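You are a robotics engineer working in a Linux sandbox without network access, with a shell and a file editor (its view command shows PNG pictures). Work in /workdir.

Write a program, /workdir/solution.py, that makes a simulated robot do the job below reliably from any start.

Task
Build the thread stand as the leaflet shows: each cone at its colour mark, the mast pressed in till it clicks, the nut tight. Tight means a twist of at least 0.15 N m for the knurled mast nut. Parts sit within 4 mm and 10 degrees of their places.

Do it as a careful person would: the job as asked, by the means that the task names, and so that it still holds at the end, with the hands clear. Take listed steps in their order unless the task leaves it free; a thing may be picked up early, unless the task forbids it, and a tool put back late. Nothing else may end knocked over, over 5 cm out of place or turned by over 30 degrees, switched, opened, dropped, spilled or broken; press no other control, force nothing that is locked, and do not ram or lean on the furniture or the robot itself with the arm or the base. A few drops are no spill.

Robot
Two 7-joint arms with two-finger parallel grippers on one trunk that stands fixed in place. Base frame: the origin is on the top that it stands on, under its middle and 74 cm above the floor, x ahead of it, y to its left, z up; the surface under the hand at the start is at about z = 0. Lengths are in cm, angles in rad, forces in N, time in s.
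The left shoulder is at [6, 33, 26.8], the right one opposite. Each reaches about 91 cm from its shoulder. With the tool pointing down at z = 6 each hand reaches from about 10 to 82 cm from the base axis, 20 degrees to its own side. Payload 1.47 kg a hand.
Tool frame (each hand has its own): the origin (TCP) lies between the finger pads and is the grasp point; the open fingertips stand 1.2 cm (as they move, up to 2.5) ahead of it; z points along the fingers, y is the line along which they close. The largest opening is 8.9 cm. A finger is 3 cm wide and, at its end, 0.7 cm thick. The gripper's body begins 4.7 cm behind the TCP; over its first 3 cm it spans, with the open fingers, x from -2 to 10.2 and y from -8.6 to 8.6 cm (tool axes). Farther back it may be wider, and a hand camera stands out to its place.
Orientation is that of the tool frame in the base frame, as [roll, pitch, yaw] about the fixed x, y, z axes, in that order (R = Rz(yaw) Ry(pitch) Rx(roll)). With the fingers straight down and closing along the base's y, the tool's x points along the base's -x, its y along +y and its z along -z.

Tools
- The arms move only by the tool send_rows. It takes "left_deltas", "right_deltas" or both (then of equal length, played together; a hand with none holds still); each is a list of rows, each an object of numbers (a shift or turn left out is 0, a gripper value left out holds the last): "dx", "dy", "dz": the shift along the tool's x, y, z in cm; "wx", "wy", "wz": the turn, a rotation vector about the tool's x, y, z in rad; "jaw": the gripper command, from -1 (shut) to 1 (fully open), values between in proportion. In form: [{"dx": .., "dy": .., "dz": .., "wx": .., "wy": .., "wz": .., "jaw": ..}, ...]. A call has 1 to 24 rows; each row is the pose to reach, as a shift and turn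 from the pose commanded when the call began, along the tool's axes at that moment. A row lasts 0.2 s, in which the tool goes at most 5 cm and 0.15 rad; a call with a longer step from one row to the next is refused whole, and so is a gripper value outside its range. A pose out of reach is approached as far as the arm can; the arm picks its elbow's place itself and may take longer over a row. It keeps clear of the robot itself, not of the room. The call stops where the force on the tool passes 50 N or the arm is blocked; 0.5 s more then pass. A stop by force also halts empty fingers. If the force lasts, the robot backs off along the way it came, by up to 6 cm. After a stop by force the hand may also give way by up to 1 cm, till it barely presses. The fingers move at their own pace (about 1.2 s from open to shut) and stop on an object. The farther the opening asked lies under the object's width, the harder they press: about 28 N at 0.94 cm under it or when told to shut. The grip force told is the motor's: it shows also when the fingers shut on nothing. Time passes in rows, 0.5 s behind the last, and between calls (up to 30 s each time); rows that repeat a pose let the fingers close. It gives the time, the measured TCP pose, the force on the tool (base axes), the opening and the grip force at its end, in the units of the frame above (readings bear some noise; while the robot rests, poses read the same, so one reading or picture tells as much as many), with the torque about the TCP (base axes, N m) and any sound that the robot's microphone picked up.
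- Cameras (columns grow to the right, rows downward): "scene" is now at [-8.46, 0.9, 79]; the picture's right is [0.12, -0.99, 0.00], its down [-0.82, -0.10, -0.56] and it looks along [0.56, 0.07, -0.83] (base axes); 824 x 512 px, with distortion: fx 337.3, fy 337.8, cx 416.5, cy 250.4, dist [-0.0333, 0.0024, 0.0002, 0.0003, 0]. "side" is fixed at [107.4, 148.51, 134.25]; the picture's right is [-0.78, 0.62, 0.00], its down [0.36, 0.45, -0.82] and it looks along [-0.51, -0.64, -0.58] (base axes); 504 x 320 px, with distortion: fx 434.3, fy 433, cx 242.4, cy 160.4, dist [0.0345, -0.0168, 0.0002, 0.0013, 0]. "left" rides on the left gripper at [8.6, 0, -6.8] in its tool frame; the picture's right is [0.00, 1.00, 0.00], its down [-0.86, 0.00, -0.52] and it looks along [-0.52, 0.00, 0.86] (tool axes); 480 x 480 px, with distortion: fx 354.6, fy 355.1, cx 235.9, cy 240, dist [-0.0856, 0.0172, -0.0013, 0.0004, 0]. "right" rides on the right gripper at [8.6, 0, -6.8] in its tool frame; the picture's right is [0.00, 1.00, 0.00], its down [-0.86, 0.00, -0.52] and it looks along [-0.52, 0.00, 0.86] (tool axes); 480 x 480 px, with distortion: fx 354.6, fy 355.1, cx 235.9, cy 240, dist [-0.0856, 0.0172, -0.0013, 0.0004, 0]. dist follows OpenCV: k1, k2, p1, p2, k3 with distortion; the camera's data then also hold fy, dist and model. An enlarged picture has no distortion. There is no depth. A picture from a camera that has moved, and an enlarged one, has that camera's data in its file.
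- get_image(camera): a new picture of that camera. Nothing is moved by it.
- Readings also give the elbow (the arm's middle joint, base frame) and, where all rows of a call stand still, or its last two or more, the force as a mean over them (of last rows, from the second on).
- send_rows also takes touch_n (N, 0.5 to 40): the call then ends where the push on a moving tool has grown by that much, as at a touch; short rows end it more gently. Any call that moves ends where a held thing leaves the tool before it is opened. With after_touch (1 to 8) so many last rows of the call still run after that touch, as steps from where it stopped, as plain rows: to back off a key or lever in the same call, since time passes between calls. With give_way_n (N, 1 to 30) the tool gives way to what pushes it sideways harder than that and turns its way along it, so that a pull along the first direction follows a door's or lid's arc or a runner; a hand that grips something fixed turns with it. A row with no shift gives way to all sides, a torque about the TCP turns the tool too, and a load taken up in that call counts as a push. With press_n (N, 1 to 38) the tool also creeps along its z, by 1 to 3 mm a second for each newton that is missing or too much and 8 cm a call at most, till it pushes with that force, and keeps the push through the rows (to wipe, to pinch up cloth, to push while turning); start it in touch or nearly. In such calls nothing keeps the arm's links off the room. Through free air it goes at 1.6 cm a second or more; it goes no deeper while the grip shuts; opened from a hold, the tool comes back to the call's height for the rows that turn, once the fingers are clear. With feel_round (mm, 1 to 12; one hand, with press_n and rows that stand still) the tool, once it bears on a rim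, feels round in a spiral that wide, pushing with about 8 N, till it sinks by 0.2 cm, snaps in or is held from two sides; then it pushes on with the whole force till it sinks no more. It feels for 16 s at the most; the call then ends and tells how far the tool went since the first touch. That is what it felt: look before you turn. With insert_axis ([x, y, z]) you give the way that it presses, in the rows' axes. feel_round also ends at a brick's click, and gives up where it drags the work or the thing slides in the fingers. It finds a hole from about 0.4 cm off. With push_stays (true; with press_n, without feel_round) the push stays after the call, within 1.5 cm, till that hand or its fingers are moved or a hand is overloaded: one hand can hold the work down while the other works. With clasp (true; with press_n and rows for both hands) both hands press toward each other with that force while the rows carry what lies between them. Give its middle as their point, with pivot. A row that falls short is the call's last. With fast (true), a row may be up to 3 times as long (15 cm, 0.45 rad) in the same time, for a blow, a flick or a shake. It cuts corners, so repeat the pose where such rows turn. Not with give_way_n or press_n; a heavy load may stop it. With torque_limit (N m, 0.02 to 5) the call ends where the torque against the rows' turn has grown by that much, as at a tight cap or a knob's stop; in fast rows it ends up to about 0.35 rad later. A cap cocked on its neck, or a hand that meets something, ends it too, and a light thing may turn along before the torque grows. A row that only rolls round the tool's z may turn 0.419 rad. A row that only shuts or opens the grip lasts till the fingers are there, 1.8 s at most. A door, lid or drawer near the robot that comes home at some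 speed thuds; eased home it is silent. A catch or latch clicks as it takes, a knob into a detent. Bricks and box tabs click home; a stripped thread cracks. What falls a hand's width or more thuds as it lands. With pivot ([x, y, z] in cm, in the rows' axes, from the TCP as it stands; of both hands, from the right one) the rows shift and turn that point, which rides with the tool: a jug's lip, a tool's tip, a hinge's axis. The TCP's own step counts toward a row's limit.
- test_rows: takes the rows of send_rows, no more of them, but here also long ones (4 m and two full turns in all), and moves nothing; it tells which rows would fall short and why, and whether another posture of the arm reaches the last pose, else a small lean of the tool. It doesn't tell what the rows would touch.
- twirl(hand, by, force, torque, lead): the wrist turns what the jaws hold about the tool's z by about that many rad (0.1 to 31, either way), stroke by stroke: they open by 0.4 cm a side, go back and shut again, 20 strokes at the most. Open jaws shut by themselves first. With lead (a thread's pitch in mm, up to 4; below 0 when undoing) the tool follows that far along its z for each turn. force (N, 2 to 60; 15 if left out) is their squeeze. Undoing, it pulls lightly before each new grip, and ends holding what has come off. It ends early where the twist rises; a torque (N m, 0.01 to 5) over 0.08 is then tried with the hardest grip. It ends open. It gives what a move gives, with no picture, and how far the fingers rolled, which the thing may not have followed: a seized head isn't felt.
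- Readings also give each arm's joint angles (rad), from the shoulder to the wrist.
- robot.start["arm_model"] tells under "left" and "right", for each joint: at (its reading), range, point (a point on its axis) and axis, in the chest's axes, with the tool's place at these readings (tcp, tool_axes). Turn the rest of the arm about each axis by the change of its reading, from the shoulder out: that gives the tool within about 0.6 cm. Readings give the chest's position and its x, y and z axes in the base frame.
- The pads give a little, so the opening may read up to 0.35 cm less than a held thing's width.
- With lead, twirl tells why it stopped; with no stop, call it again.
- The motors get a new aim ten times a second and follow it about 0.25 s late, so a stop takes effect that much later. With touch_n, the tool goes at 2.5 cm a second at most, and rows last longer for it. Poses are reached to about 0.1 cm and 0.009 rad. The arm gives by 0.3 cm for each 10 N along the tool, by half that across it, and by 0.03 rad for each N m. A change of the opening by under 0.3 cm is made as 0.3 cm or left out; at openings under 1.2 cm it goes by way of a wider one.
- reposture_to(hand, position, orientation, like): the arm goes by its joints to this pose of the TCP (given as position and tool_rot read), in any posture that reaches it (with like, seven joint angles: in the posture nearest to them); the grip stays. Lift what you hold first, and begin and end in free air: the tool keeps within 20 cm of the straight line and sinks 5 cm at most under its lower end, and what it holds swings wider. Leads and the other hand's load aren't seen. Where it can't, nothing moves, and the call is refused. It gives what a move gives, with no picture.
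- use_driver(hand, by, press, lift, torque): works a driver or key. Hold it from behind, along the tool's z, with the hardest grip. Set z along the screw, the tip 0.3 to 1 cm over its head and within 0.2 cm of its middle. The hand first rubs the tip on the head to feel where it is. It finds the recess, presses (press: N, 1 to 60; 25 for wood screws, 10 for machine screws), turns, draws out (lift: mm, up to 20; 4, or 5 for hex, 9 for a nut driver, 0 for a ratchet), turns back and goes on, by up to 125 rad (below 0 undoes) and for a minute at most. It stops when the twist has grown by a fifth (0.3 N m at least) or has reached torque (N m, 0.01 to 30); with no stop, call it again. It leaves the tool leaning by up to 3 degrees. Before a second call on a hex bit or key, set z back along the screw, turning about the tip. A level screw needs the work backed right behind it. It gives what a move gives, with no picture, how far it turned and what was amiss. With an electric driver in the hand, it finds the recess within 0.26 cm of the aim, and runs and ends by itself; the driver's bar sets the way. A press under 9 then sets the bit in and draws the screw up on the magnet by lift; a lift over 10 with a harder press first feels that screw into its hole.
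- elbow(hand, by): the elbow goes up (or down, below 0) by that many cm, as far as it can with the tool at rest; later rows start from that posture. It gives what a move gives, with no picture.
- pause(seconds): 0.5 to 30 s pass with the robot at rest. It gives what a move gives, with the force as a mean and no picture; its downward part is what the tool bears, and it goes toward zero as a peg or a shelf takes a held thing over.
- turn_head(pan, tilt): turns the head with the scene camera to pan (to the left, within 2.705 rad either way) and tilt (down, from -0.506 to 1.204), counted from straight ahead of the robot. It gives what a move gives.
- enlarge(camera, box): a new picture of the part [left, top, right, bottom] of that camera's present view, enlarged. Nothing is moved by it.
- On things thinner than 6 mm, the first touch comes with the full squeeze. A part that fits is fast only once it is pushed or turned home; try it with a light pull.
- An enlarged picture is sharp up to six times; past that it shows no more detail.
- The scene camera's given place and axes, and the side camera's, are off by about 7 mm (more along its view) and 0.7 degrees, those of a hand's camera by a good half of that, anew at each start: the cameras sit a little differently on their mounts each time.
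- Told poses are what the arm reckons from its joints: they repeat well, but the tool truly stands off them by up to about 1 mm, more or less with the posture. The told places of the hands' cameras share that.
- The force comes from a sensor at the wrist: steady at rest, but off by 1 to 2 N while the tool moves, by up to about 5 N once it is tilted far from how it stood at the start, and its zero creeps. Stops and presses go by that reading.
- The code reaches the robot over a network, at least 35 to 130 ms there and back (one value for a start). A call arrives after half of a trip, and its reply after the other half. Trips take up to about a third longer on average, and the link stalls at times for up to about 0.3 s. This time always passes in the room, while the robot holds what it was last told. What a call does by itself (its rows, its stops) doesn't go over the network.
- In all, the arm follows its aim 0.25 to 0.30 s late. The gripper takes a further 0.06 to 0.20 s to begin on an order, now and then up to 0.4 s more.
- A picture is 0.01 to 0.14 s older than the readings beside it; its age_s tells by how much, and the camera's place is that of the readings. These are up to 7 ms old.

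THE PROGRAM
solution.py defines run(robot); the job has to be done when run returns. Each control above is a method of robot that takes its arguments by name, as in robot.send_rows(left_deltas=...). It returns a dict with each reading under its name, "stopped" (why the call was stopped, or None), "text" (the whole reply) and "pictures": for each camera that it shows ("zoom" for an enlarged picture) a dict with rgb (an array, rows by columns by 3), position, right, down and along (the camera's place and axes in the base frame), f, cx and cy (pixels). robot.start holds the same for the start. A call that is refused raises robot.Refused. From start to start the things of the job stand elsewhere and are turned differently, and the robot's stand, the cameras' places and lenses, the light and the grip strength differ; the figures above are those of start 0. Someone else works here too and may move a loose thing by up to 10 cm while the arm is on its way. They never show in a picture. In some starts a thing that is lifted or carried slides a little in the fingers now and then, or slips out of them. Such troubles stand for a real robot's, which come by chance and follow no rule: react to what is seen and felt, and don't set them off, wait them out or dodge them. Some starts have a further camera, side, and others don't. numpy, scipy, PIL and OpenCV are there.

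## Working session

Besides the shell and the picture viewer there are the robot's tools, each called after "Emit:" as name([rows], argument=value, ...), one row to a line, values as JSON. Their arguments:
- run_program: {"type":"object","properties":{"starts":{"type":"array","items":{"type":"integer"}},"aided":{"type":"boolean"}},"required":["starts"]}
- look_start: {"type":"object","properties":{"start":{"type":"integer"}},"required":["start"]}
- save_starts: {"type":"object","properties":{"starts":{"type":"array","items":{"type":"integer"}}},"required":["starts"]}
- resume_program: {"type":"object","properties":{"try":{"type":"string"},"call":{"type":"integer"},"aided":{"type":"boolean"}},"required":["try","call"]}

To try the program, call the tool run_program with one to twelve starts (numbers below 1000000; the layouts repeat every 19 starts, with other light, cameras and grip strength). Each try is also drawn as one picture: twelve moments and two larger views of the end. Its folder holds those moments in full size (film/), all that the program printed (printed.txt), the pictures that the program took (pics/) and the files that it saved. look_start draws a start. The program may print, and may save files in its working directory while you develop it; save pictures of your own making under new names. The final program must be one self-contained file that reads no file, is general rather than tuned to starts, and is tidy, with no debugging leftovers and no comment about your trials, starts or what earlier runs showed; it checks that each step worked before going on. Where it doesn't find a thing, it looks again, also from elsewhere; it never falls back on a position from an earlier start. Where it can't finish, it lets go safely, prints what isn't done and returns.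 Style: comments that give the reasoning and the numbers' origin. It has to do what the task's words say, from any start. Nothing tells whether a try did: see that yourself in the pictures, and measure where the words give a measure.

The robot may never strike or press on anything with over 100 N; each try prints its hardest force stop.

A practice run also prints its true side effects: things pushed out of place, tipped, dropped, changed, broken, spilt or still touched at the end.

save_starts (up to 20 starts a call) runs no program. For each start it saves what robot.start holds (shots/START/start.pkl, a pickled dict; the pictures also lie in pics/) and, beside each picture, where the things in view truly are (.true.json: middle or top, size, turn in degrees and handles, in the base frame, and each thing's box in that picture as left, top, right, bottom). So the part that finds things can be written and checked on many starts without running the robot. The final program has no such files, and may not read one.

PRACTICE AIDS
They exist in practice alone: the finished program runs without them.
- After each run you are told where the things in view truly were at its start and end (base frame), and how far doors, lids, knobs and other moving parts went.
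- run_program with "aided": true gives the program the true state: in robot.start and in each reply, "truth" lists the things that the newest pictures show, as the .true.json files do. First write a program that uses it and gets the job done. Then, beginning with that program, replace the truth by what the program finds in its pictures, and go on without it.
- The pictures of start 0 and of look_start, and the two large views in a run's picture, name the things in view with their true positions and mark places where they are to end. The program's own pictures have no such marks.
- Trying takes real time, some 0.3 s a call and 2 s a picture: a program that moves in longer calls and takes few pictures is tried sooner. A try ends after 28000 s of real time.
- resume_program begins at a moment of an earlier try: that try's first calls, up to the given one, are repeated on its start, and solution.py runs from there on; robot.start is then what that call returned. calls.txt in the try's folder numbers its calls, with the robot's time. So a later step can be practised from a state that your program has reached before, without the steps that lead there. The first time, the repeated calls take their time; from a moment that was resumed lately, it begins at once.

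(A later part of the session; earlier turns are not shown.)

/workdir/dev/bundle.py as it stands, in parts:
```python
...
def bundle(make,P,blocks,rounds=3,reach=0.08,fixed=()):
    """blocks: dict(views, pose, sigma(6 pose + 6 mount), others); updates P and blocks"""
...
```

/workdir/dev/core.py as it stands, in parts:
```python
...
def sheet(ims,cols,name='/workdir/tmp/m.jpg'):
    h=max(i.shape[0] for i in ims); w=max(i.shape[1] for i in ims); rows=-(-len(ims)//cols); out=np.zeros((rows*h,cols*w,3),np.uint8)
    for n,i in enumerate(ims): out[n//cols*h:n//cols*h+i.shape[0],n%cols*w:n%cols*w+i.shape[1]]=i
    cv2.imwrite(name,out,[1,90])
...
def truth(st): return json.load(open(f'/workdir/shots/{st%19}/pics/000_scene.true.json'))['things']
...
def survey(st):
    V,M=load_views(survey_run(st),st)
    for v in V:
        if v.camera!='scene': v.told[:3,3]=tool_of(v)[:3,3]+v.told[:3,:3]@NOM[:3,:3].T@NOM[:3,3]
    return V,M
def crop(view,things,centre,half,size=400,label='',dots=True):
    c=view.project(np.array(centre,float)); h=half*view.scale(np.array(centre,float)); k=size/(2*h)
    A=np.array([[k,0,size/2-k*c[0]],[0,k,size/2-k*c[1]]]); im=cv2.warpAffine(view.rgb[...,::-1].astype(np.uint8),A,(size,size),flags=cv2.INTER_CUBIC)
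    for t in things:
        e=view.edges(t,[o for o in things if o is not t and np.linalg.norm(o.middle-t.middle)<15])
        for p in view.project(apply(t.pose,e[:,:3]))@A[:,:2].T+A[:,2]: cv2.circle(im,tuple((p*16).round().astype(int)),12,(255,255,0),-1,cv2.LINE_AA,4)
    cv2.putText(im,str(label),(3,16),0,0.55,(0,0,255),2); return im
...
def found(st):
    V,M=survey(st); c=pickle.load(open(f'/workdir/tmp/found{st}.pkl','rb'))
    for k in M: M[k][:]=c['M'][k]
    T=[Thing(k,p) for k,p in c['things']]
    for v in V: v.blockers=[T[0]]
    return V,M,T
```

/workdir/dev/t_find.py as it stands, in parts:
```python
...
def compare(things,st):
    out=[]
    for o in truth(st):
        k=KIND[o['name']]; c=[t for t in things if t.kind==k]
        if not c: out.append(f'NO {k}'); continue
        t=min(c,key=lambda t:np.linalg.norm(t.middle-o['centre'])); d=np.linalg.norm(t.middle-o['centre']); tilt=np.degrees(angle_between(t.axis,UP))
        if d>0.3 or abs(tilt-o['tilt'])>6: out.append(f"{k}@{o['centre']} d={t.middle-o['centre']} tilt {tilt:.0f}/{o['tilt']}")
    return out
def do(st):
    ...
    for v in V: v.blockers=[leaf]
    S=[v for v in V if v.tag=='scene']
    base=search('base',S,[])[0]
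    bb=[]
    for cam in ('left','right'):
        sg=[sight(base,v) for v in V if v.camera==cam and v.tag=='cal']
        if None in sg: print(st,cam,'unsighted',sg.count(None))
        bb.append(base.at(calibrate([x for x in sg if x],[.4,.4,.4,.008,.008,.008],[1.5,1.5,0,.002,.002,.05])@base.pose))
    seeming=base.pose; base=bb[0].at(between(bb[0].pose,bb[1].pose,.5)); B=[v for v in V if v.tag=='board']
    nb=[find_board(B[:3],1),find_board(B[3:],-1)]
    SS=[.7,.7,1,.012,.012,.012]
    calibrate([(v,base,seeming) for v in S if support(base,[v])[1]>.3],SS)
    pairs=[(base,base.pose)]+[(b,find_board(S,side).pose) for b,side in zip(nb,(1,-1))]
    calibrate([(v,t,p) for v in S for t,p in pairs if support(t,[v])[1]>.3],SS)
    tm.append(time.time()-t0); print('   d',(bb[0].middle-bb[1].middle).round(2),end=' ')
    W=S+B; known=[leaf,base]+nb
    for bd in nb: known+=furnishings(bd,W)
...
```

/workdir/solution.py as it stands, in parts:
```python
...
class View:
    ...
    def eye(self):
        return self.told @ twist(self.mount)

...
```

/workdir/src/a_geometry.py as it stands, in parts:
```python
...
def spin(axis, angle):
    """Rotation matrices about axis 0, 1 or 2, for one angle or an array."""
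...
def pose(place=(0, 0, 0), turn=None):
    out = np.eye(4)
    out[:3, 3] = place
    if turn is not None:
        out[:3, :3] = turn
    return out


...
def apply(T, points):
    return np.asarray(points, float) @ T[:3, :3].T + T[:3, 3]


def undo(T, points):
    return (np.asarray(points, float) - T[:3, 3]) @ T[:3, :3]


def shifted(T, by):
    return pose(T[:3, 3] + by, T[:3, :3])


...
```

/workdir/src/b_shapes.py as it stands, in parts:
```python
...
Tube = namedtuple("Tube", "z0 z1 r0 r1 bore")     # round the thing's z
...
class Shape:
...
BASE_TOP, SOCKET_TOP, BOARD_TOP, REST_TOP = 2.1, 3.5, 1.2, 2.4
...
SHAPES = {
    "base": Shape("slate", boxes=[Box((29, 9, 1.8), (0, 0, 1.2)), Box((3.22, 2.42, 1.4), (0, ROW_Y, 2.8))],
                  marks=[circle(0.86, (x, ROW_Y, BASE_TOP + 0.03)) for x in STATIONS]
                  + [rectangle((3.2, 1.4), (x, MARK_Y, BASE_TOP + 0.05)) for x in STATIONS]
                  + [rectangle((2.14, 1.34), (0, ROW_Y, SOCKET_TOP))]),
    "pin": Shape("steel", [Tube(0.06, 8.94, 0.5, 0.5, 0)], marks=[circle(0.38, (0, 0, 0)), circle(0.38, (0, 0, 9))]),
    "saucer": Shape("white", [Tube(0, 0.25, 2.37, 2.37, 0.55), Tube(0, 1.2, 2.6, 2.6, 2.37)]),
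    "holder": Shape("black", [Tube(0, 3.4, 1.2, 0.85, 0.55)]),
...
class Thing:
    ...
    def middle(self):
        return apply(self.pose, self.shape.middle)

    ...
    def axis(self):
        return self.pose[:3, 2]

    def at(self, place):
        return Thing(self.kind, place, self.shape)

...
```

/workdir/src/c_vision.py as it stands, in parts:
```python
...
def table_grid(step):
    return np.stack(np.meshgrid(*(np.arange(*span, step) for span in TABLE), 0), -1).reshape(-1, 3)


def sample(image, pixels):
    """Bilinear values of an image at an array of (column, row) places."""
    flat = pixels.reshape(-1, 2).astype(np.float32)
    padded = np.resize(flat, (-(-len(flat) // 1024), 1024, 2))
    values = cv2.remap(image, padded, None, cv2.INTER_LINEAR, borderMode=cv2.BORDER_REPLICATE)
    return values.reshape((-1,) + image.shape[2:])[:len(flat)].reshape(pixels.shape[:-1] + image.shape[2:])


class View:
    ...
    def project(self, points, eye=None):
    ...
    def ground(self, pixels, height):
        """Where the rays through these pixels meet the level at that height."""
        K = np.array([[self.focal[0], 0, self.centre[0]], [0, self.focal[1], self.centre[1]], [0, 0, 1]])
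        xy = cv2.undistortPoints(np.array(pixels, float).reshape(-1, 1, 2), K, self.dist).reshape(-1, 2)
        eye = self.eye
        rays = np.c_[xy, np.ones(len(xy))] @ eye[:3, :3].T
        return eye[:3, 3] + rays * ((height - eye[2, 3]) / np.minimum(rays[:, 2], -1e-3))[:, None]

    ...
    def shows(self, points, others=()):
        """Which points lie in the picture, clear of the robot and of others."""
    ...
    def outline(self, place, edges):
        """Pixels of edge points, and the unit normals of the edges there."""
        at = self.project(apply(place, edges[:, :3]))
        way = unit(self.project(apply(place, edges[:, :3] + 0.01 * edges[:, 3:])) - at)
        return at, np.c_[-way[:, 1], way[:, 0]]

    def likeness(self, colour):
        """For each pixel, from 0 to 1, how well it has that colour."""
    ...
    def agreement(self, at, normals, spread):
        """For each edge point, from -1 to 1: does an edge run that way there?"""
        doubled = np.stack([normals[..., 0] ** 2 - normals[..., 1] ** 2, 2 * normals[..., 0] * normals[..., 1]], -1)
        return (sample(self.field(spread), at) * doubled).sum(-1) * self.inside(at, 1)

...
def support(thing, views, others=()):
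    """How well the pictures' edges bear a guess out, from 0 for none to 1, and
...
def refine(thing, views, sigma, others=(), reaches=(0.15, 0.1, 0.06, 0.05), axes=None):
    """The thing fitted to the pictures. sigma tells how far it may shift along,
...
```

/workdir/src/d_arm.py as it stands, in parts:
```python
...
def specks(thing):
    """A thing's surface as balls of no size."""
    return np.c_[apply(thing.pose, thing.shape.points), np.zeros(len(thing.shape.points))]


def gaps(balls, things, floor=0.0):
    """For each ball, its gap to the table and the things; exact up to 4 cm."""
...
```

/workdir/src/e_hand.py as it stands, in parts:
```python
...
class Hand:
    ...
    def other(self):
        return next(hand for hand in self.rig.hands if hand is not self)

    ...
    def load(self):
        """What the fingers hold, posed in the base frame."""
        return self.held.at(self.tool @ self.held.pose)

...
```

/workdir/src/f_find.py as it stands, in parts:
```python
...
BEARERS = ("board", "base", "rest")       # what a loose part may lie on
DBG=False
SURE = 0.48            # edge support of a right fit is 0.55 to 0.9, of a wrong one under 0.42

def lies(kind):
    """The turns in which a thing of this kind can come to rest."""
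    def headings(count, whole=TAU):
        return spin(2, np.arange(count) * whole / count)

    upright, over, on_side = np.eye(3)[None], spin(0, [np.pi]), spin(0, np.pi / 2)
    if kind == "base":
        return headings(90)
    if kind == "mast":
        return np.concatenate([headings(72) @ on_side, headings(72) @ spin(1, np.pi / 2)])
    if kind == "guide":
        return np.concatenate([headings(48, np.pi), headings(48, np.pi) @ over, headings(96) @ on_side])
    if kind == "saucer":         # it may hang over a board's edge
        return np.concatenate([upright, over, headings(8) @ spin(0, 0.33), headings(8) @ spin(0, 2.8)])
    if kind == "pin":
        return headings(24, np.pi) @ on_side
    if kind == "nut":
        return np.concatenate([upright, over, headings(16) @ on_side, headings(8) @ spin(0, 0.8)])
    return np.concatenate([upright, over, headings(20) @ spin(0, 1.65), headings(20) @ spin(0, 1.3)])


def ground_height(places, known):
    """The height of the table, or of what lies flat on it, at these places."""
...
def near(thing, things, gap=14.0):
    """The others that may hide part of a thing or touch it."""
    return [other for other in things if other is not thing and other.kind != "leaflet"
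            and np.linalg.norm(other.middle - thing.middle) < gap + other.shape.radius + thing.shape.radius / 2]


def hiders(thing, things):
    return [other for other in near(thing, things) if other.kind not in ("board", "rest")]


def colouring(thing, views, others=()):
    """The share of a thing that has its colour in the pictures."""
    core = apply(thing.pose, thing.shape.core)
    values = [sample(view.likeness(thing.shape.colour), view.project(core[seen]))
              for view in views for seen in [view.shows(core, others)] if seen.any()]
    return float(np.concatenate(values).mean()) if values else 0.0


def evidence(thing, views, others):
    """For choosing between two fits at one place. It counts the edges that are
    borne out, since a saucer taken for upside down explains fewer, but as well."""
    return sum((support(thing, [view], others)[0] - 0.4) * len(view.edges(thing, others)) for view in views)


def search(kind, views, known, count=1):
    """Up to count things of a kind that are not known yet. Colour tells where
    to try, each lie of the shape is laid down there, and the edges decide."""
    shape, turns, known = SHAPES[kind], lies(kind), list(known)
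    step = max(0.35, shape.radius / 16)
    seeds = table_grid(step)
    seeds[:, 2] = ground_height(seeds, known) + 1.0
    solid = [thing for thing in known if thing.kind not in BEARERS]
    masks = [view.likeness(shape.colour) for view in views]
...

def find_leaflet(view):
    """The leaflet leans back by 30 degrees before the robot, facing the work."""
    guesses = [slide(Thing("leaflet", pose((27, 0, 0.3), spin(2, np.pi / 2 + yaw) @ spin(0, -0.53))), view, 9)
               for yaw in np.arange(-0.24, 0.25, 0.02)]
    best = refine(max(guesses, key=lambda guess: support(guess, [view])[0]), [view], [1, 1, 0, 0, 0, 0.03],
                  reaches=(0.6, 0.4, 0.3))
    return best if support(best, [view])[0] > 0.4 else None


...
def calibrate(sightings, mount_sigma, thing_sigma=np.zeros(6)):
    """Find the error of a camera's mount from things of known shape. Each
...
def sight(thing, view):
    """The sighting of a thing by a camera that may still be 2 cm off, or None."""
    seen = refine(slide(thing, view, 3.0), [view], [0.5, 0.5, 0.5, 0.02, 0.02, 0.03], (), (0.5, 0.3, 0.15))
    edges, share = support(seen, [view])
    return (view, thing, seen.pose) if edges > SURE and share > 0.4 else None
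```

```bash
cd /workdir; grep -n "calibrate" dev/t_find.py; cat > tmp/c.py <<'E'
exec(open('/workdir/dev/core.py').read())
np.set_printoptions(precision=2)
ref=pickle.load(open('dev/cal.pkl','rb'))
for st,cam in ((10,'right'),(10,'left'),(13,'right'),(0,'right')):
    V,M=survey(st); b=truth(st)[0]; base=Thing('base',pose((*b['centre'][:2],0),spin(2,np.radians(b['yaw'])))); o=[]
    vs=[v for v in V if v.camera==cam and v.tag=='cal']
    for zs in (.1,.02,0):
        M[cam][:]=0
        sg=[x for x in [sight(base,v) for v in vs] if x]
        t=base.at(calibrate(sg,[.4,.4,.4,.008,.008,.008],[1.5,1.5,zs,.002,.002,.05])@base.pose)
        print(st,len(sg),t.middle-base.middle,(M[cam]-ref[st]['M'][cam])*[1,1,1,100,100,100],'%.2f'%support(t,vs)[0])
    print(search('base',[v for v in V if v.tag=='scene'],[])[0].pose[:3,3])
E
python3 tmp/c.py
```

```text
20:        bb.append(base.at(calibrate([x for x in sg if x],[.4,.4,.4,.008,.008,.008],[1.5,1.5,0,.002,.002,.05])@base.pose))
24:    calibrate([(v,base,seeming) for v in S if support(base,[v])[1]>.3],SS)
26:    calibrate([(v,t,p) for v in S for t,p in pairs if support(t,[v])[1]>.3],SS)
10 5 [-0.01 -0.04  0.01] [ 0. -0.  0. -0. -0.  0.] 0.95
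10 5 [-0.01 -0.04  0.  ] [ 0.   -0.01  0.01 -0.01 -0.01  0.01] 0.95
10 5 [-0.01 -0.04  0.  ] [ 0.   -0.01  0.01 -0.01 -0.01  0.01] 0.95
[51.75 13.83 -0.3 ]
10 5 [-0.03  0.02 -0.1 ] [ 0.    0.   -0.    0.   -0.    0.02] 0.95
10 5 [-0.03  0.01 -0.05] [ 0.01  0.04 -0.04  0.06 -0.02  0.07] 0.95
10 5 [-0.03  0.01 -0.  ] [ 0.01  0.09 -0.08  0.13 -0.03  0.09] 0.95
[51.75 13.83 -0.3 ]
13 5 [-0.01  0.01 -0.03] [ 0.    0.   -0.    0.   -0.   -0.01] 0.95
13 5 [-0.01  0.01 -0.01] [-0.    0.02 -0.01  0.02  0.01 -0.03] 0.95
13 5 [-0.01  0.01 -0.  ] [-0.    0.03 -0.03  0.05  0.01 -0.05] 0.95
[46.49 -1.56 -0.3 ]
0 5 [ 0.11  0.08 -0.21] [-0.01  0.02 -0.01  0.02  0.03 -0.06] 0.94
0 5 [ 0.08  0.08 -0.03] [-0.07  0.15 -0.14  0.1   0.27 -0.06] 0.94
0 5 [ 0.07  0.08 -0.  ] [-0.09  0.16 -0.16  0.11  0.32 -0.02] 0.93
[48.39 12.27 -0.3 ]
```

```bash
cd /workdir; sed -i "s/    bb=\[\]/    bb=[]; seeming=base.pose; base=base.at(shifted(base.pose,-base.pose[2,3]*UP))/; s/    seeming=base.pose; base=bb/    base=bb/" dev/t_find.py
export OMP_NUM_THREADS=1; python3 dev/t_find.py 0 2 6 10 11 > tmp/o1 2>&1 & python3 dev/t_find.py 13 16 17 12 > tmp/o2 2>&1; wait; cat tmp/o1 tmp/o2 | sed 's/array//g; s/np.float64//g; s/red.*pin.. sau/sau/; s/[()]//g' | cut -c1-330
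```

```text
   d [-0.07 -0.02  0.  ] 0 ['saucer@[62.5, -27.7, 1.8] d=[ 0.21 -0.12 -0.01] tilt 180/0', 'saucer@[58.5, -7.8, 1.8] d=[ 0.21 -0.25 -0.02] tilt 178/0', 'saucer@[51.4, -22.1, 1.8] d=[ 0.13 -0.07  0.03] tilt 180/0', 'saucer@[59.2, -18.4, 1.8] d=[ 0.12 -0.09 -0.02] tilt 179/0'] t32 bas84 boa75 res51 cup67 pin47 sau79 hol77 gui73 mas
   d [-0.05 -0.09 -0.  ] 2 ['saucer@[62.8, -48.3, 1.8] d=[ 0.03  0.05 -0.1 ] tilt 179/0', 'saucer@[51.2, -49.8, 1.8] d=[ 0.01  0.06 -0.  ] tilt 172/7', 'yellow@[40.4, 6.9, 2.6] d=[ 0.09  0.21 -0.47] tilt 90/84', 'saucer@[63.0, -26.4, 1.8] d=[ 0.01  0.03 -0.07] tilt 180/0', 'saucer@[44.7, -34.3, 1.8] d=[-0.01  0.02 -0.02] tilt 17
   d [ 0.04 -0.02  0.  ] 6 MISSING nut 1
6 ['saucer@[61.3, -48.8, 1.8] d=[-0.07 -0.12  0.08] tilt 180/0', 'saucer@[51.2, -37.9, 1.8] d=[-0.02 -0.1   0.05] tilt 180/0', 'saucer@[64.3, -29.9, 1.8] d=[ 0.07 -0.11  0.16] tilt 176/0', 'saucer@[55.3, -28.1, 1.8] d=[ 0.05 -0.14 -0.07] tilt 180/0'] t41 bas86 boa73 res55 cup64 pin49 sau82 hol79 gui83 mas72 nut []
   d [-0.02  0.05 -0.  ] 10 ['saucer@[63.0, -25.2, 1.6] d=[0.09 0.05 0.06] tilt 154/25', 'saucer@[61.1, -17.1, 1.8] d=[0.04 0.01 0.01] tilt 179/0', 'saucer@[60.3, -9.0, 1.8] d=[ 0.   -0.03 -0.03] tilt 177/0', 'saucer@[48.6, -8.2, 1.8] d=[ 0.01 -0.01  0.04] tilt 180/0'] t33 bas89 boa75 res50 cup69 pin49 sau75 hol92 gui81 mas68 nu
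   d [ 0.01 -0.01 -0.  ] 11 ['saucer@[44.0, -15.8, 1.8] d=[ 0.03 -0.01  0.02] tilt 180/0', 'saucer@[59.7, -17.3, 1.8] d=[ 0.03 -0.07  0.02] tilt 179/0', 'saucer@[33.3, -8.5, 1.4] d=[ 0.06 -0.04  0.04] tilt 160/19', 'saucer@[63.5, -10.0, 1.8] d=[-0.01 -0.06 -0.  ] tilt 172/7'] t35 bas87 boa75 res55 cup69 pin48 sau79 hol73 gui71 m
   d [-0.01 -0.06  0.  ] 13 ['saucer@[51.4, -36.4, 1.8] d=[0.   0.05 0.02] tilt 180/0', 'saucer@[60.4, -38.5, 1.8] d=[0.   0.03 0.02] tilt 179/0', 'saucer@[60.4, -28.4, 1.8] d=[0.09 0.05 0.01] tilt 180/0', 'saucer@[52.7, -26.8, 1.8] d=[-0.    0.02  0.01] tilt 180/0'] t32 bas90 boa73 res50 cup70 pin51 sau84 hol83 gui80 mas70 nut4
   d [ 0.1   0.07 -0.  ] 16 MISSING saucer 1
16 ['saucer@[59.0, -46.5, 1.8] d=[0.04 0.06 0.13] tilt 178/0', 'saucer@[60.9, -39.0, 1.8] d=[0.02 0.05 0.07] tilt 178/0', 'saucer@[33.0, -36.3, 1.5] d=[11.71 -3.21  0.35] tilt 0/22'] t34 bas86 boa72 res48 cup69 pin49 sau82 hol84 gui79 mas66 nut78 nut [[39.8, 17.2,  2.2], 1.0]
   d [ 0.16  0.06 -0.  ] 17 MISSING saucer 2
17 ['saucer@[54.5, -49.5, 1.8] d=[ 0.32 22.93  0.  ] tilt 179/7', 'saucer@[62.6, -42.2, 1.4] d=[-7.78 15.63  0.4 ] tilt 179/19', 'yellow@[37.7, 12.1, 5.3] d=[ 0.31 -0.02 -0.08] tilt 2/0', 'saucer@[54.6, -26.6, 1.8] d=[0.22 0.03 0.  ] tilt 179/0', 'holder@[34.8, -52.5, 1.1] d=[0.19 0.06 0.24] tilt 93/95', 'saucer@[45.3, -28.2, 1.
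   d [-0.04  0.13 -0.  ] 12 ['saucer@[60.6, -28.3, 1.8] d=[0.17 0.08 0.03] tilt 179/0', 'saucer@[44.9, -25.8, 1.8] d=[0.   0.03 0.08] tilt 179/0', 'saucer@[53.2, -17.2, 1.8] d=[0.12 0.05 0.01] tilt 179/0'] t32 bas87 boa74 res48 cup66 pin50 sau82 hol76 gui80 mas65 nut72 nut [[51.2, 15.6,  1. ], -1.0]
```

```bash
cd /workdir; sed -i 's/\[Tube(0, 0.25, 2.37, 2.37, 0.55), Tube(0, 1.2, 2.6, 2.6, 2.37)\]/[Tube(0, 0.25, 2.6, 2.37, 0.55), Tube(0.03, 1.2, 2.6, 2.6, 2.37)]/' src/b_shapes.py; cat > tmp/c.py <<'E'
exec(open('/workdir/dev/core.py').read())
DBG=True
st=int(sys.argv[1]); kind=sys.argv[2]; n=int(sys.argv[3])
V,M,T=found(st); W=[v for v in V if v.tag in('scene','board')]
keep=[t for t in T if t.kind!=kind or (len(sys.argv)>4 and t.axis[2]<2)]
f=search(kind,W,keep,n); print([(t.middle,t.axis) for t in f])
E
python3 tmp/c.py 16 saucer 1 k | cut -c1-120 | head -22; python3 tmp/c.py 17 saucer 2 k | cut -c1-120 | head -14;  python3 tmp/c.py 6 nut 1 | cut -c1-120| head -12; python3 tmp/c.py 2 yellow 1 | cut -c1-120
```

```text
       saucer [ 39.32 -72.97   1.37] [0.01 0.33 0.95] sup 0.07 col 0.97 sunk -0.03 -66.64357086060843
       saucer [ 39.25 -72.67   1.37] [0.37 0.04 0.93] sup 0.09 col 0.96 sunk -0.13 -61.73628850466714
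       saucer [ 39.19 -72.99   0.55] [-0.03 -0.02 -1.  ] sup 0.08 col 0.98 sunk -0.14 -49.66171942771037
       saucer [ 39.75 -73.     1.4 ] [0.22 0.23 0.95] sup 0.06 col 0.97 sunk 0.02 -68.2293652840929
       saucer [ 39.28 -72.64   0.57] [0.02 0.02 1.  ] sup 0.06 col 0.96 sunk -0.10 -69.41290020673539
       saucer [ 42.27 -69.86   1.43] [0.41 0.05 0.91] sup 0.12 col 0.65 sunk -0.18 -82.61778922944865
       saucer [ 42.27 -69.96   1.43] [0.33 0.26 0.91] sup 0.12 col 0.65 sunk -0.20 -83.27486309024505
       saucer [ 42.57 -70.89   1.44] [-0.34 -0.04 -0.94] sup 0.08 col 0.67 sunk -0.02 -74.78089737013978
       saucer [ 42.21 -70.01   1.37] [0.   0.34 0.94] sup 0.08 col 0.67 sunk -0.07 -97.26706646791155
       saucer [ 42.18 -69.82   1.35] [-0.3   0.03  0.95] sup 0.08 col 0.66 sunk -0.01 -99.08899466818058
       saucer [ 60.87 -38.93   1.84] [-0.03  0.06  1.  ] sup 0.82 col 0.00 sunk -0.15 98.75727643109852
       saucer [ 60.94 -38.98   1.87] [ 0. -0. -1.] sup 0.90 col 0.00 sunk -0.06 34.99075945427753
       saucer [ 60.85 -38.98   2.3 ] [-0.37 -0.01  0.93] sup 0.62 col 0.68 sunk -0.40 69.67316064172182
       saucer [ 60.79 -38.89   2.14] [0.06 0.3  0.95] sup 0.69 col 0.00 sunk -0.42 97.13666577410189
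       saucer [ 60.83 -38.95   2.38] [-0.2   0.25  0.95] sup 0.64 col 0.99 sunk -0.22 85.2871419390049
[(array([ 60.83, -38.95,   2.38]), array([-0.2 ,  0.25,  0.95]))]
       saucer [ 30.34 -72.59   0.63] [-0.07 -0.03  1.  ] sup 0.19 col 0.64 sunk -0.17 -53.039817275441415
       saucer [ 30.08 -72.13   1.34] [ 0.3  -0.28 -0.91] sup 0.15 col 0.83 sunk -0.26 -42.35884658654117
       saucer [ 30.1  -72.31   0.58] [ 0.04 -0.04 -1.  ] sup 0.21 col 0.77 sunk -0.18 -35.93714507471703
       saucer [ 30.1  -72.74   1.43] [-0.04 -0.35 -0.94] sup 0.21 col 0.72 sunk -0.05 -29.630021137403915
       saucer [ 30.12 -72.76   1.38] [0.04 0.34 0.94] sup 0.22 col 0.73 sunk -0.08 -37.09163922912093
       saucer [ 41.51 -72.26   1.42] [-0.25  0.25 -0.94] sup 0.03 col 1.00 sunk -0.05 -56.45706587680158
       saucer [ 41.   -71.28   1.4 ] [-0.39  0.06 -0.92] sup 0.05 col 0.99 sunk -0.16 -53.83048219815279
       saucer [ 41.45 -71.29   1.48] [ 0.3  -0.03  0.95] sup 0.02 col 1.00 sunk 0.13 -75.67187271562359
       saucer [ 41.75 -73.1    1.44] [ 0.01 -0.32 -0.95] sup -0.03 col 1.00 sunk 0.05 -65.75889715335063
       saucer [ 41.86 -72.73   1.46] [ 0.23 -0.25 -0.94] sup -0.03 col 1.00 sunk 0.03 -67.03412656661837
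       saucer [ 60.92 -73.07   0.56] [ 0.02 -0.01 -1.  ] sup 0.15 col 1.00 sunk -0.08 -38.857325093650715
       saucer [ 61.9  -71.9    1.56] [-0.28 -0.   -0.96] sup 0.11 col 1.00 sunk 0.26 -45.95266883197037
       saucer [ 60.54 -72.41   1.4 ] [-0.27  0.16 -0.95] sup 0.13 col 1.00 sunk 0.02 -40.68996144496159
       saucer [ 60.64 -73.04   1.41] [-0.03  0.35 -0.94] sup 0.15 col 1.00 sunk -0.06 -38.05317123826869
       nut [44.01 10.56  1.21] [-0.09  1.   -0.01] sup 0.43 col 0.97 sunk -0.09 15.719216328362075
       nut [43.98 11.41  1.3 ] [ 0.12 -0.99 -0.03] sup 0.48 col 0.98 sunk -0.02 45.30233018604649
       nut [44.15 10.91  1.11] [-0.59  0.53  0.61] sup 0.39 col 0.92 sunk -0.04 -2.408883304066133
       nut [44.02 11.37  1.11] [-0.05  0.09  0.99] sup 0.36 col 0.88 sunk 0.06 -18.87305359436606
       nut [43.98 11.44  1.17] [-0.7   0.09  0.71] sup 0.26 col 0.90 sunk -0.04 -69.78751780482945
       nut [42.96 11.5   1.3 ] [1.   0.06 0.07] sup 0.11 col 0.73 sunk 0.01 -184.86900304075664
       nut [43.32 10.37  1.33] [ 0.71  0.7  -0.01] sup 0.12 col 0.82 sunk 0.03 -154.5344838449572
       nut [43.59  9.96  1.28] [0.34 0.93 0.11] sup 0.13 col 0.73 sunk -0.03 -142.2853640863812
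       nut [43.14 11.33  1.16] [ 0.92 -0.39  0.09] sup 0.17 col 0.87 sunk -0.14 -136.0796728955185
       nut [43.04 10.93  1.07] [0.96 0.27 0.03] sup 0.12 col 0.88 sunk -0.22 -159.9716624588745
       nut [38.93 20.96  2.46] [-0.51 -0.47  0.72] sup 0.28 col 0.56 sunk -0.56 -24.643904645054704
       nut [38.12 21.54  2.35] [ 0.4  -0.91  0.01] sup 0.05 col 0.22 sunk -1.13 -109.532823919868
       yellow [40.49  7.11  2.13] [ 0.25 -0.97  0.  ] sup 0.65 col 0.94 sunk -0.02 252.6944407034209
       yellow [40.46  7.13  1.92] [ 0.02 -1.   -0.03] sup 0.51 col 0.93 sunk -0.11 118.62334245732812
       yellow [40.46  6.73  2.74] [ 0.19 -0.96  0.2 ] sup 0.62 col 0.98 sunk -0.19 196.59816852432095
       yellow [40.24  6.71  2.86] [ 0.1  -0.98  0.19] sup 0.61 col 0.96 sunk -0.02 187.21514929808896
       yellow [40.31  7.21  2.13] [ 0.03  1.   -0.07] sup 0.36 col 0.93 sunk -0.04 -31.004276942902642
[(array([40.49,  7.11,  2.13]), array([ 0.25, -0.97,  0.  ]))]
```

```bash
cd /workdir; python3 - <<'E'
s=open('src/f_find.py').read()
a=s.index("def search("); b=s.index("def find_leaflet")
s=s[:a]+'''def search(kind, views, known, count=1, around=None):
    """Up to count things of a kind that are not known yet, anywhere or within
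    a circle (x, y, radius). Colour tells where to try, each lie of the shape is
    laid down there, and the edges decide."""
    shape, turns, known = SHAPES[kind], lies(kind), list(known)
    step = max(0.35, shape.radius / 16)
    seeds = table_grid(step)
    if around is not None:
        seeds = seeds[np.linalg.norm(seeds[:, :2] - around[:2], axis=1) < around[2]]
    seeds[:, 2] = ground_height(seeds, known) + 1.0
    solid = [thing for thing in known if thing.kind not in BEARERS]
    inside, hits, masks = [], [], []
    for view in views:
        mask, scale = view.likeness(shape.colour), view.scale(view.ground(view.centre, 0)[0])
        inside.append(view.inside(view.project(seeds)))
        hits.append(inside[-1] & (sample(maximum_filter(mask, int(1.6 * scale) + 1), view.project(seeds)) > 0.6))
        # A patch much wider than the thing is something else.
        width = int(scale * (6 + 2 * np.median(np.ptp(shape.hull, axis=0))))
        masks.append(mask * (1 - 0.7 * cv2.blur(mask, (width, width))))

    # Places where many of the pictures have the colour nearby.
    seeds = seeds[np.sum(hits, 0) >= np.maximum(0.4 * np.sum(inside, 0), 1)]
    if len(seeds):
        seeds = seeds[gaps(np.c_[seeds, np.zeros(len(seeds))], known, -np.inf) > 0.2]
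    shown = np.array([view.shows(seeds, solid) for view in views])
    seeds, shown = seeds[shown.any(0)], shown[:, shown.any(0)]
    if not len(seeds):
        return []

    middles, colour = np.tile(seeds, (len(turns), 1, 1)), np.zeros((len(turns), len(seeds)))
    for i, turn in enumerate(turns):
        feet = (shape.points - shape.middle) @ turn.T
        feet = feet[feet[:, 2] < feet[:, 2].min() + 1.5]
        feet = feet[np.argsort(feet[:, 2])[::len(feet) // 40 + 1]]
        middles[i, :, 2] = (ground_height(seeds[:, None] + 0.8 * feet, known) - feet[:, 2]).max(1)
        core = middles[i, :, None] + (shape.core - shape.middle) @ turn.T
        for view, mask, seen in zip(views, masks, shown):
            if seen.any():
                colour[i, seen] += sample(mask, view.project(core[seen])).mean(1)
    colour /= shown.sum(0)
    # Tried last are places that only one picture shows, and those on the base,
    # which has some parts' colours.
    priority = (1 - 0.5 / shown.sum(0)) * np.where(abs(seeds[:, 2] - 1 - BASE_TOP) < 0.2, 0.5, 1.0)

    found = []
    for _ in range(count + 14):
        best = ((colour.max(0) > 0.2) * colour.max(0) * priority).argmax()
        if len(found) == count or colour[:, best].max() <= 0.2:
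            break
        close = np.linalg.norm(seeds[:, :2] - seeds[best, :2], axis=1) < 1.3 + 0.2 * shape.radius
        here = [view for view in views if view.inside(view.project(seeds[close])).any()]
        guesses = []
        for i in np.argsort(-colour[:, close].max(1))[:45]:
            some = np.flatnonzero(close)[np.argsort(-colour[i, close])[:25]]
            guess = Thing(kind, pose(middles[i, some[0]] - turns[i] @ shape.middle, turns[i]))
            shifts, score = middles[i, some] - guess.middle, 0.5 * colour[i, some]
            for view in here:
                edges = shape.edges(undo(guess.pose, view.eye[:3, 3]))
                edges = edges[::len(edges) // 80 + 1]
                at = view.project(apply(guess.pose, edges[:, :3]) + shifts[:, None])
                spread = 0.4 * step * view.scale(guess.middle)
                score += view.agreement(at, view.outline(guess.pose, edges)[1], spread).mean(1) / len(here)
            guesses.append((score.max(), guess.at(shifted(guess.pose, shifts[score.argmax()]))))
        colour[:, close] = 0
        fits = []
        for _, guess in sorted(guesses, key=lambda pair: -pair[0])[:5]:
            others = hiders(guess, known)
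            sigma = [1, 1, 0, 0, 0, 0.05] if kind == "base" else [0.5, 0.5, 0.3, 0.15, 0.15, 0.15]
            fit = refine(guess, here, sigma, others, step * np.array([1.2, 0.8, 0.5, 0.3]))
            edges, colours = support(fit, here, others)[0], colouring(fit, here, others)
            if DBG: print('      ',kind,fit.middle,fit.axis,'sup %.2f col %.2f sunk %.2f'%(edges,colours,gaps(specks(fit), near(fit, known)).min()),evidence(fit, here, others))
            if edges < 0.22 and not fits:
                break
            # It has to rest on something, and can't share its place with another thing.
            if (edges + 0.3 * colours > SURE + 0.2 and abs(gaps(specks(fit), near(fit, known)).min()) < 0.6
                    and all(np.linalg.norm(fit.middle - other.middle) > 1 for other in others)):
                fits.append(fit)
        if fits:
            thing = max(fits, key=lambda fit: evidence(fit, here, hiders(fit, known)))
            found.append(thing)
            known.append(thing)
            colour[:, np.linalg.norm(seeds[:, :2] - thing.middle[:2], axis=1) < 0.7 * shape.radius] = 0
    return found


'''+s[b:]
s=s.replace("SURE = 0.48            # edge support of a right fit is 0.55 to 0.9, of a wrong one under 0.42","SURE = 0.5             # edge support of a right fit is 0.5 to 0.9, of a wrong one under 0.42")
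s=s.replace('''    if kind == "pin":
        return headings(24, np.pi) @ on_side''','''    if kind == "pin":
        return np.concatenate([upright, headings(24, np.pi) @ on_side])''').replace("headings(20) @ spin(0, 1.3)]","headings(20) @ spin(0, 1.42)]")
open('src/f_find.py','w').write(s)
E
sed -i 's/if d>0.3 or/if d>0.35 or/' dev/t_find.py
export OMP_NUM_THREADS=1; python3 dev/t_find.py 0 1 2 3 4 5 6 7 8 9 > tmp/o1 2>&1 & python3 dev/t_find.py 10 11 12 13 14 15 16 17 18 > tmp/o2 2>&1; wait; cat tmp/o1 tmp/o2 | sed 's/array//g; s/np.float64//g; s/bas.*pin.. sau/sau/; s/[()]//g; s/   d \[[^]]*\]//' | cut -c1-330
```

```text
 0 [] t34 sau83 hol77 gui73 mas69 nut75 nut [[45.6, 34. ,  2.3], 1.0]
 1 [] t47 sau87 hol77 gui75 mas66 nut78 nut [[50.8, 27.1,  2.2], 1.0]
 2 [] t36 sau82 hol74 gui79 mas68 nut79 nut [[49.1, 15.8,  2.2], 1.0]
 3 [] t34 sau86 hol90 gui81 mas68 nut74 nut [[43.8, 23.5,  2.2], 0.99]
 4 [] t33 sau80 hol80 gui81 mas69 nut81 nut [[46.5, 15.8,  2.2], 1.0]
 5 [] t31 sau85 hol80 gui75 mas67 nut80 nut [[45.6, 27.1,  2.2], 1.0]
 6 ['saucer@[61.3, -48.8, 1.8] d=[ 0.15 -0.31 -0.13] tilt 0/0'] t32 sau78 hol79 gui83 mas72 nut48 nut [[44. , 11.4,  1.3], -0.03]
 7 [] t35 sau78 hol74 gui74 mas62 nut81 nut [[47.7, 37.2,  2.3], 1.0]
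 8 [] t39 sau76 hol74 gui79 mas65 nut82 nut [[41.1, 16.8,  2.1], 1.0]
 9 [] t39 sau77 hol76 gui73 mas64 nut78 nut [[40.4, 28.3,  2.2], 1.0]
 10 [] t35 sau76 hol92 gui81 mas68 nut57 nut [[41.7, 31.4,  1.2], 0.01]
 11 [] t40 sau81 hol73 gui71 mas64 nut79 nut [[46.8, 34.9,  2.2], 1.0]
 12 [] t37 sau85 hol76 gui80 mas65 nut72 nut [[51.2, 15.6,  1. ], -1.0]
 13 [] t33 sau87 hol83 gui80 mas70 nut49 nut [[53.1, 11.8,  1.3], 0.03]
 14 [] t32 sau80 hol86 gui80 mas67 nut80 nut [[47.5, 35.6,  2.2], 1.0]
 15 ['yellow@[34.6, 15.7, 3.2] d=[ 0.18  0.1  -0.38] tilt 77/74'] t29 sau85 hol90 gui83 mas68 nut80 nut [[39.6, 28.8,  2.2], 1.0]
 16 ['holder@[62.0, -54.9, 1.1] d=[-0.2   0.16  0.33] tilt 91/95'] t32 sau82 hol84 gui79 mas66 nut78 nut [[39.8, 17.2,  2.2], 1.0]
 17 ['saucer@[54.5, -49.5, 1.8] d=[ 0.38  0.06 -0.14] tilt 7/7'] t41 sau81 hol79 gui69 mas64 nut49 nut [[47.2, -6.4,  3.3], 0.68]
 18 [] t38 sau83 hol79 gui81 mas69 nut72 nut [[42.9, -1.7,  1. ], -1.0]
```

```bash
cd /workdir; cat > tmp/b.py <<'E'
exec(open('/workdir/dev/bundle.py').read())
np.set_printoptions(precision=3)
def make(rc,zc,zk,rk,h,bore):
    return Shape('brass',[Tube(zk,h,rk,rk,bore),Tube(0,zc,rc,rc,bore)])
P=dict(rc=.78,zc=.55,zk=.8,rk=1.3,h=1.95,bore=.31)
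blocks=[]
for st in (0,1,3,4,6,8,10,12,13,18):
    V,M,T=found(st); n=[t for t in T if t.kind=='nut'][0]
    vs=[v for v in V[1:] if support(n,[v],hiders(n,T))[1]>.8]
    for v in V:
        if v not in vs: v.rgb=None
    blocks.append(dict(views=vs,pose=n.pose,sigma=[.3,.3,.3,.1,.1,.1]+[0]*6,vsig=[.12]*3,st=st,others=hiders(n,T)))
bundle(make,P,blocks,3,reach=.15); bundle(make,P,blocks,3,reach=.1); bundle(make,P,blocks,3,reach=.1)
S=make(**P); ims=[]
for b in blocks:
    if b['st'] in (6,10,13,12,18):
        k=np.argsort([-v.scale(b['pose'][:3,3]) for v in b['views']])[:3]
        ims+=[crop(b['views'][i],[Thing('b',shifted(b['pose'],b['off'][i]),S)],apply(b['pose'],[0,0,1]),2,300,b['st']) for i in k]
sheet(ims,5)
E
python3 tmp/b.py
```

```text
median miss px 0.269 rc=0.781(5) zc=0.513(9) zk=0.807(7) rk=1.276(2) h=1.917(8) bore=0.285(4)
median miss px 0.224 rc=0.782(5) zc=0.505(9) zk=0.805(7) rk=1.274(2) h=1.908(7) bore=0.282(4)
median miss px 0.217 rc=0.784(5) zc=0.502(9) zk=0.803(7) rk=1.274(2) h=1.905(7) bore=0.282(4)
```

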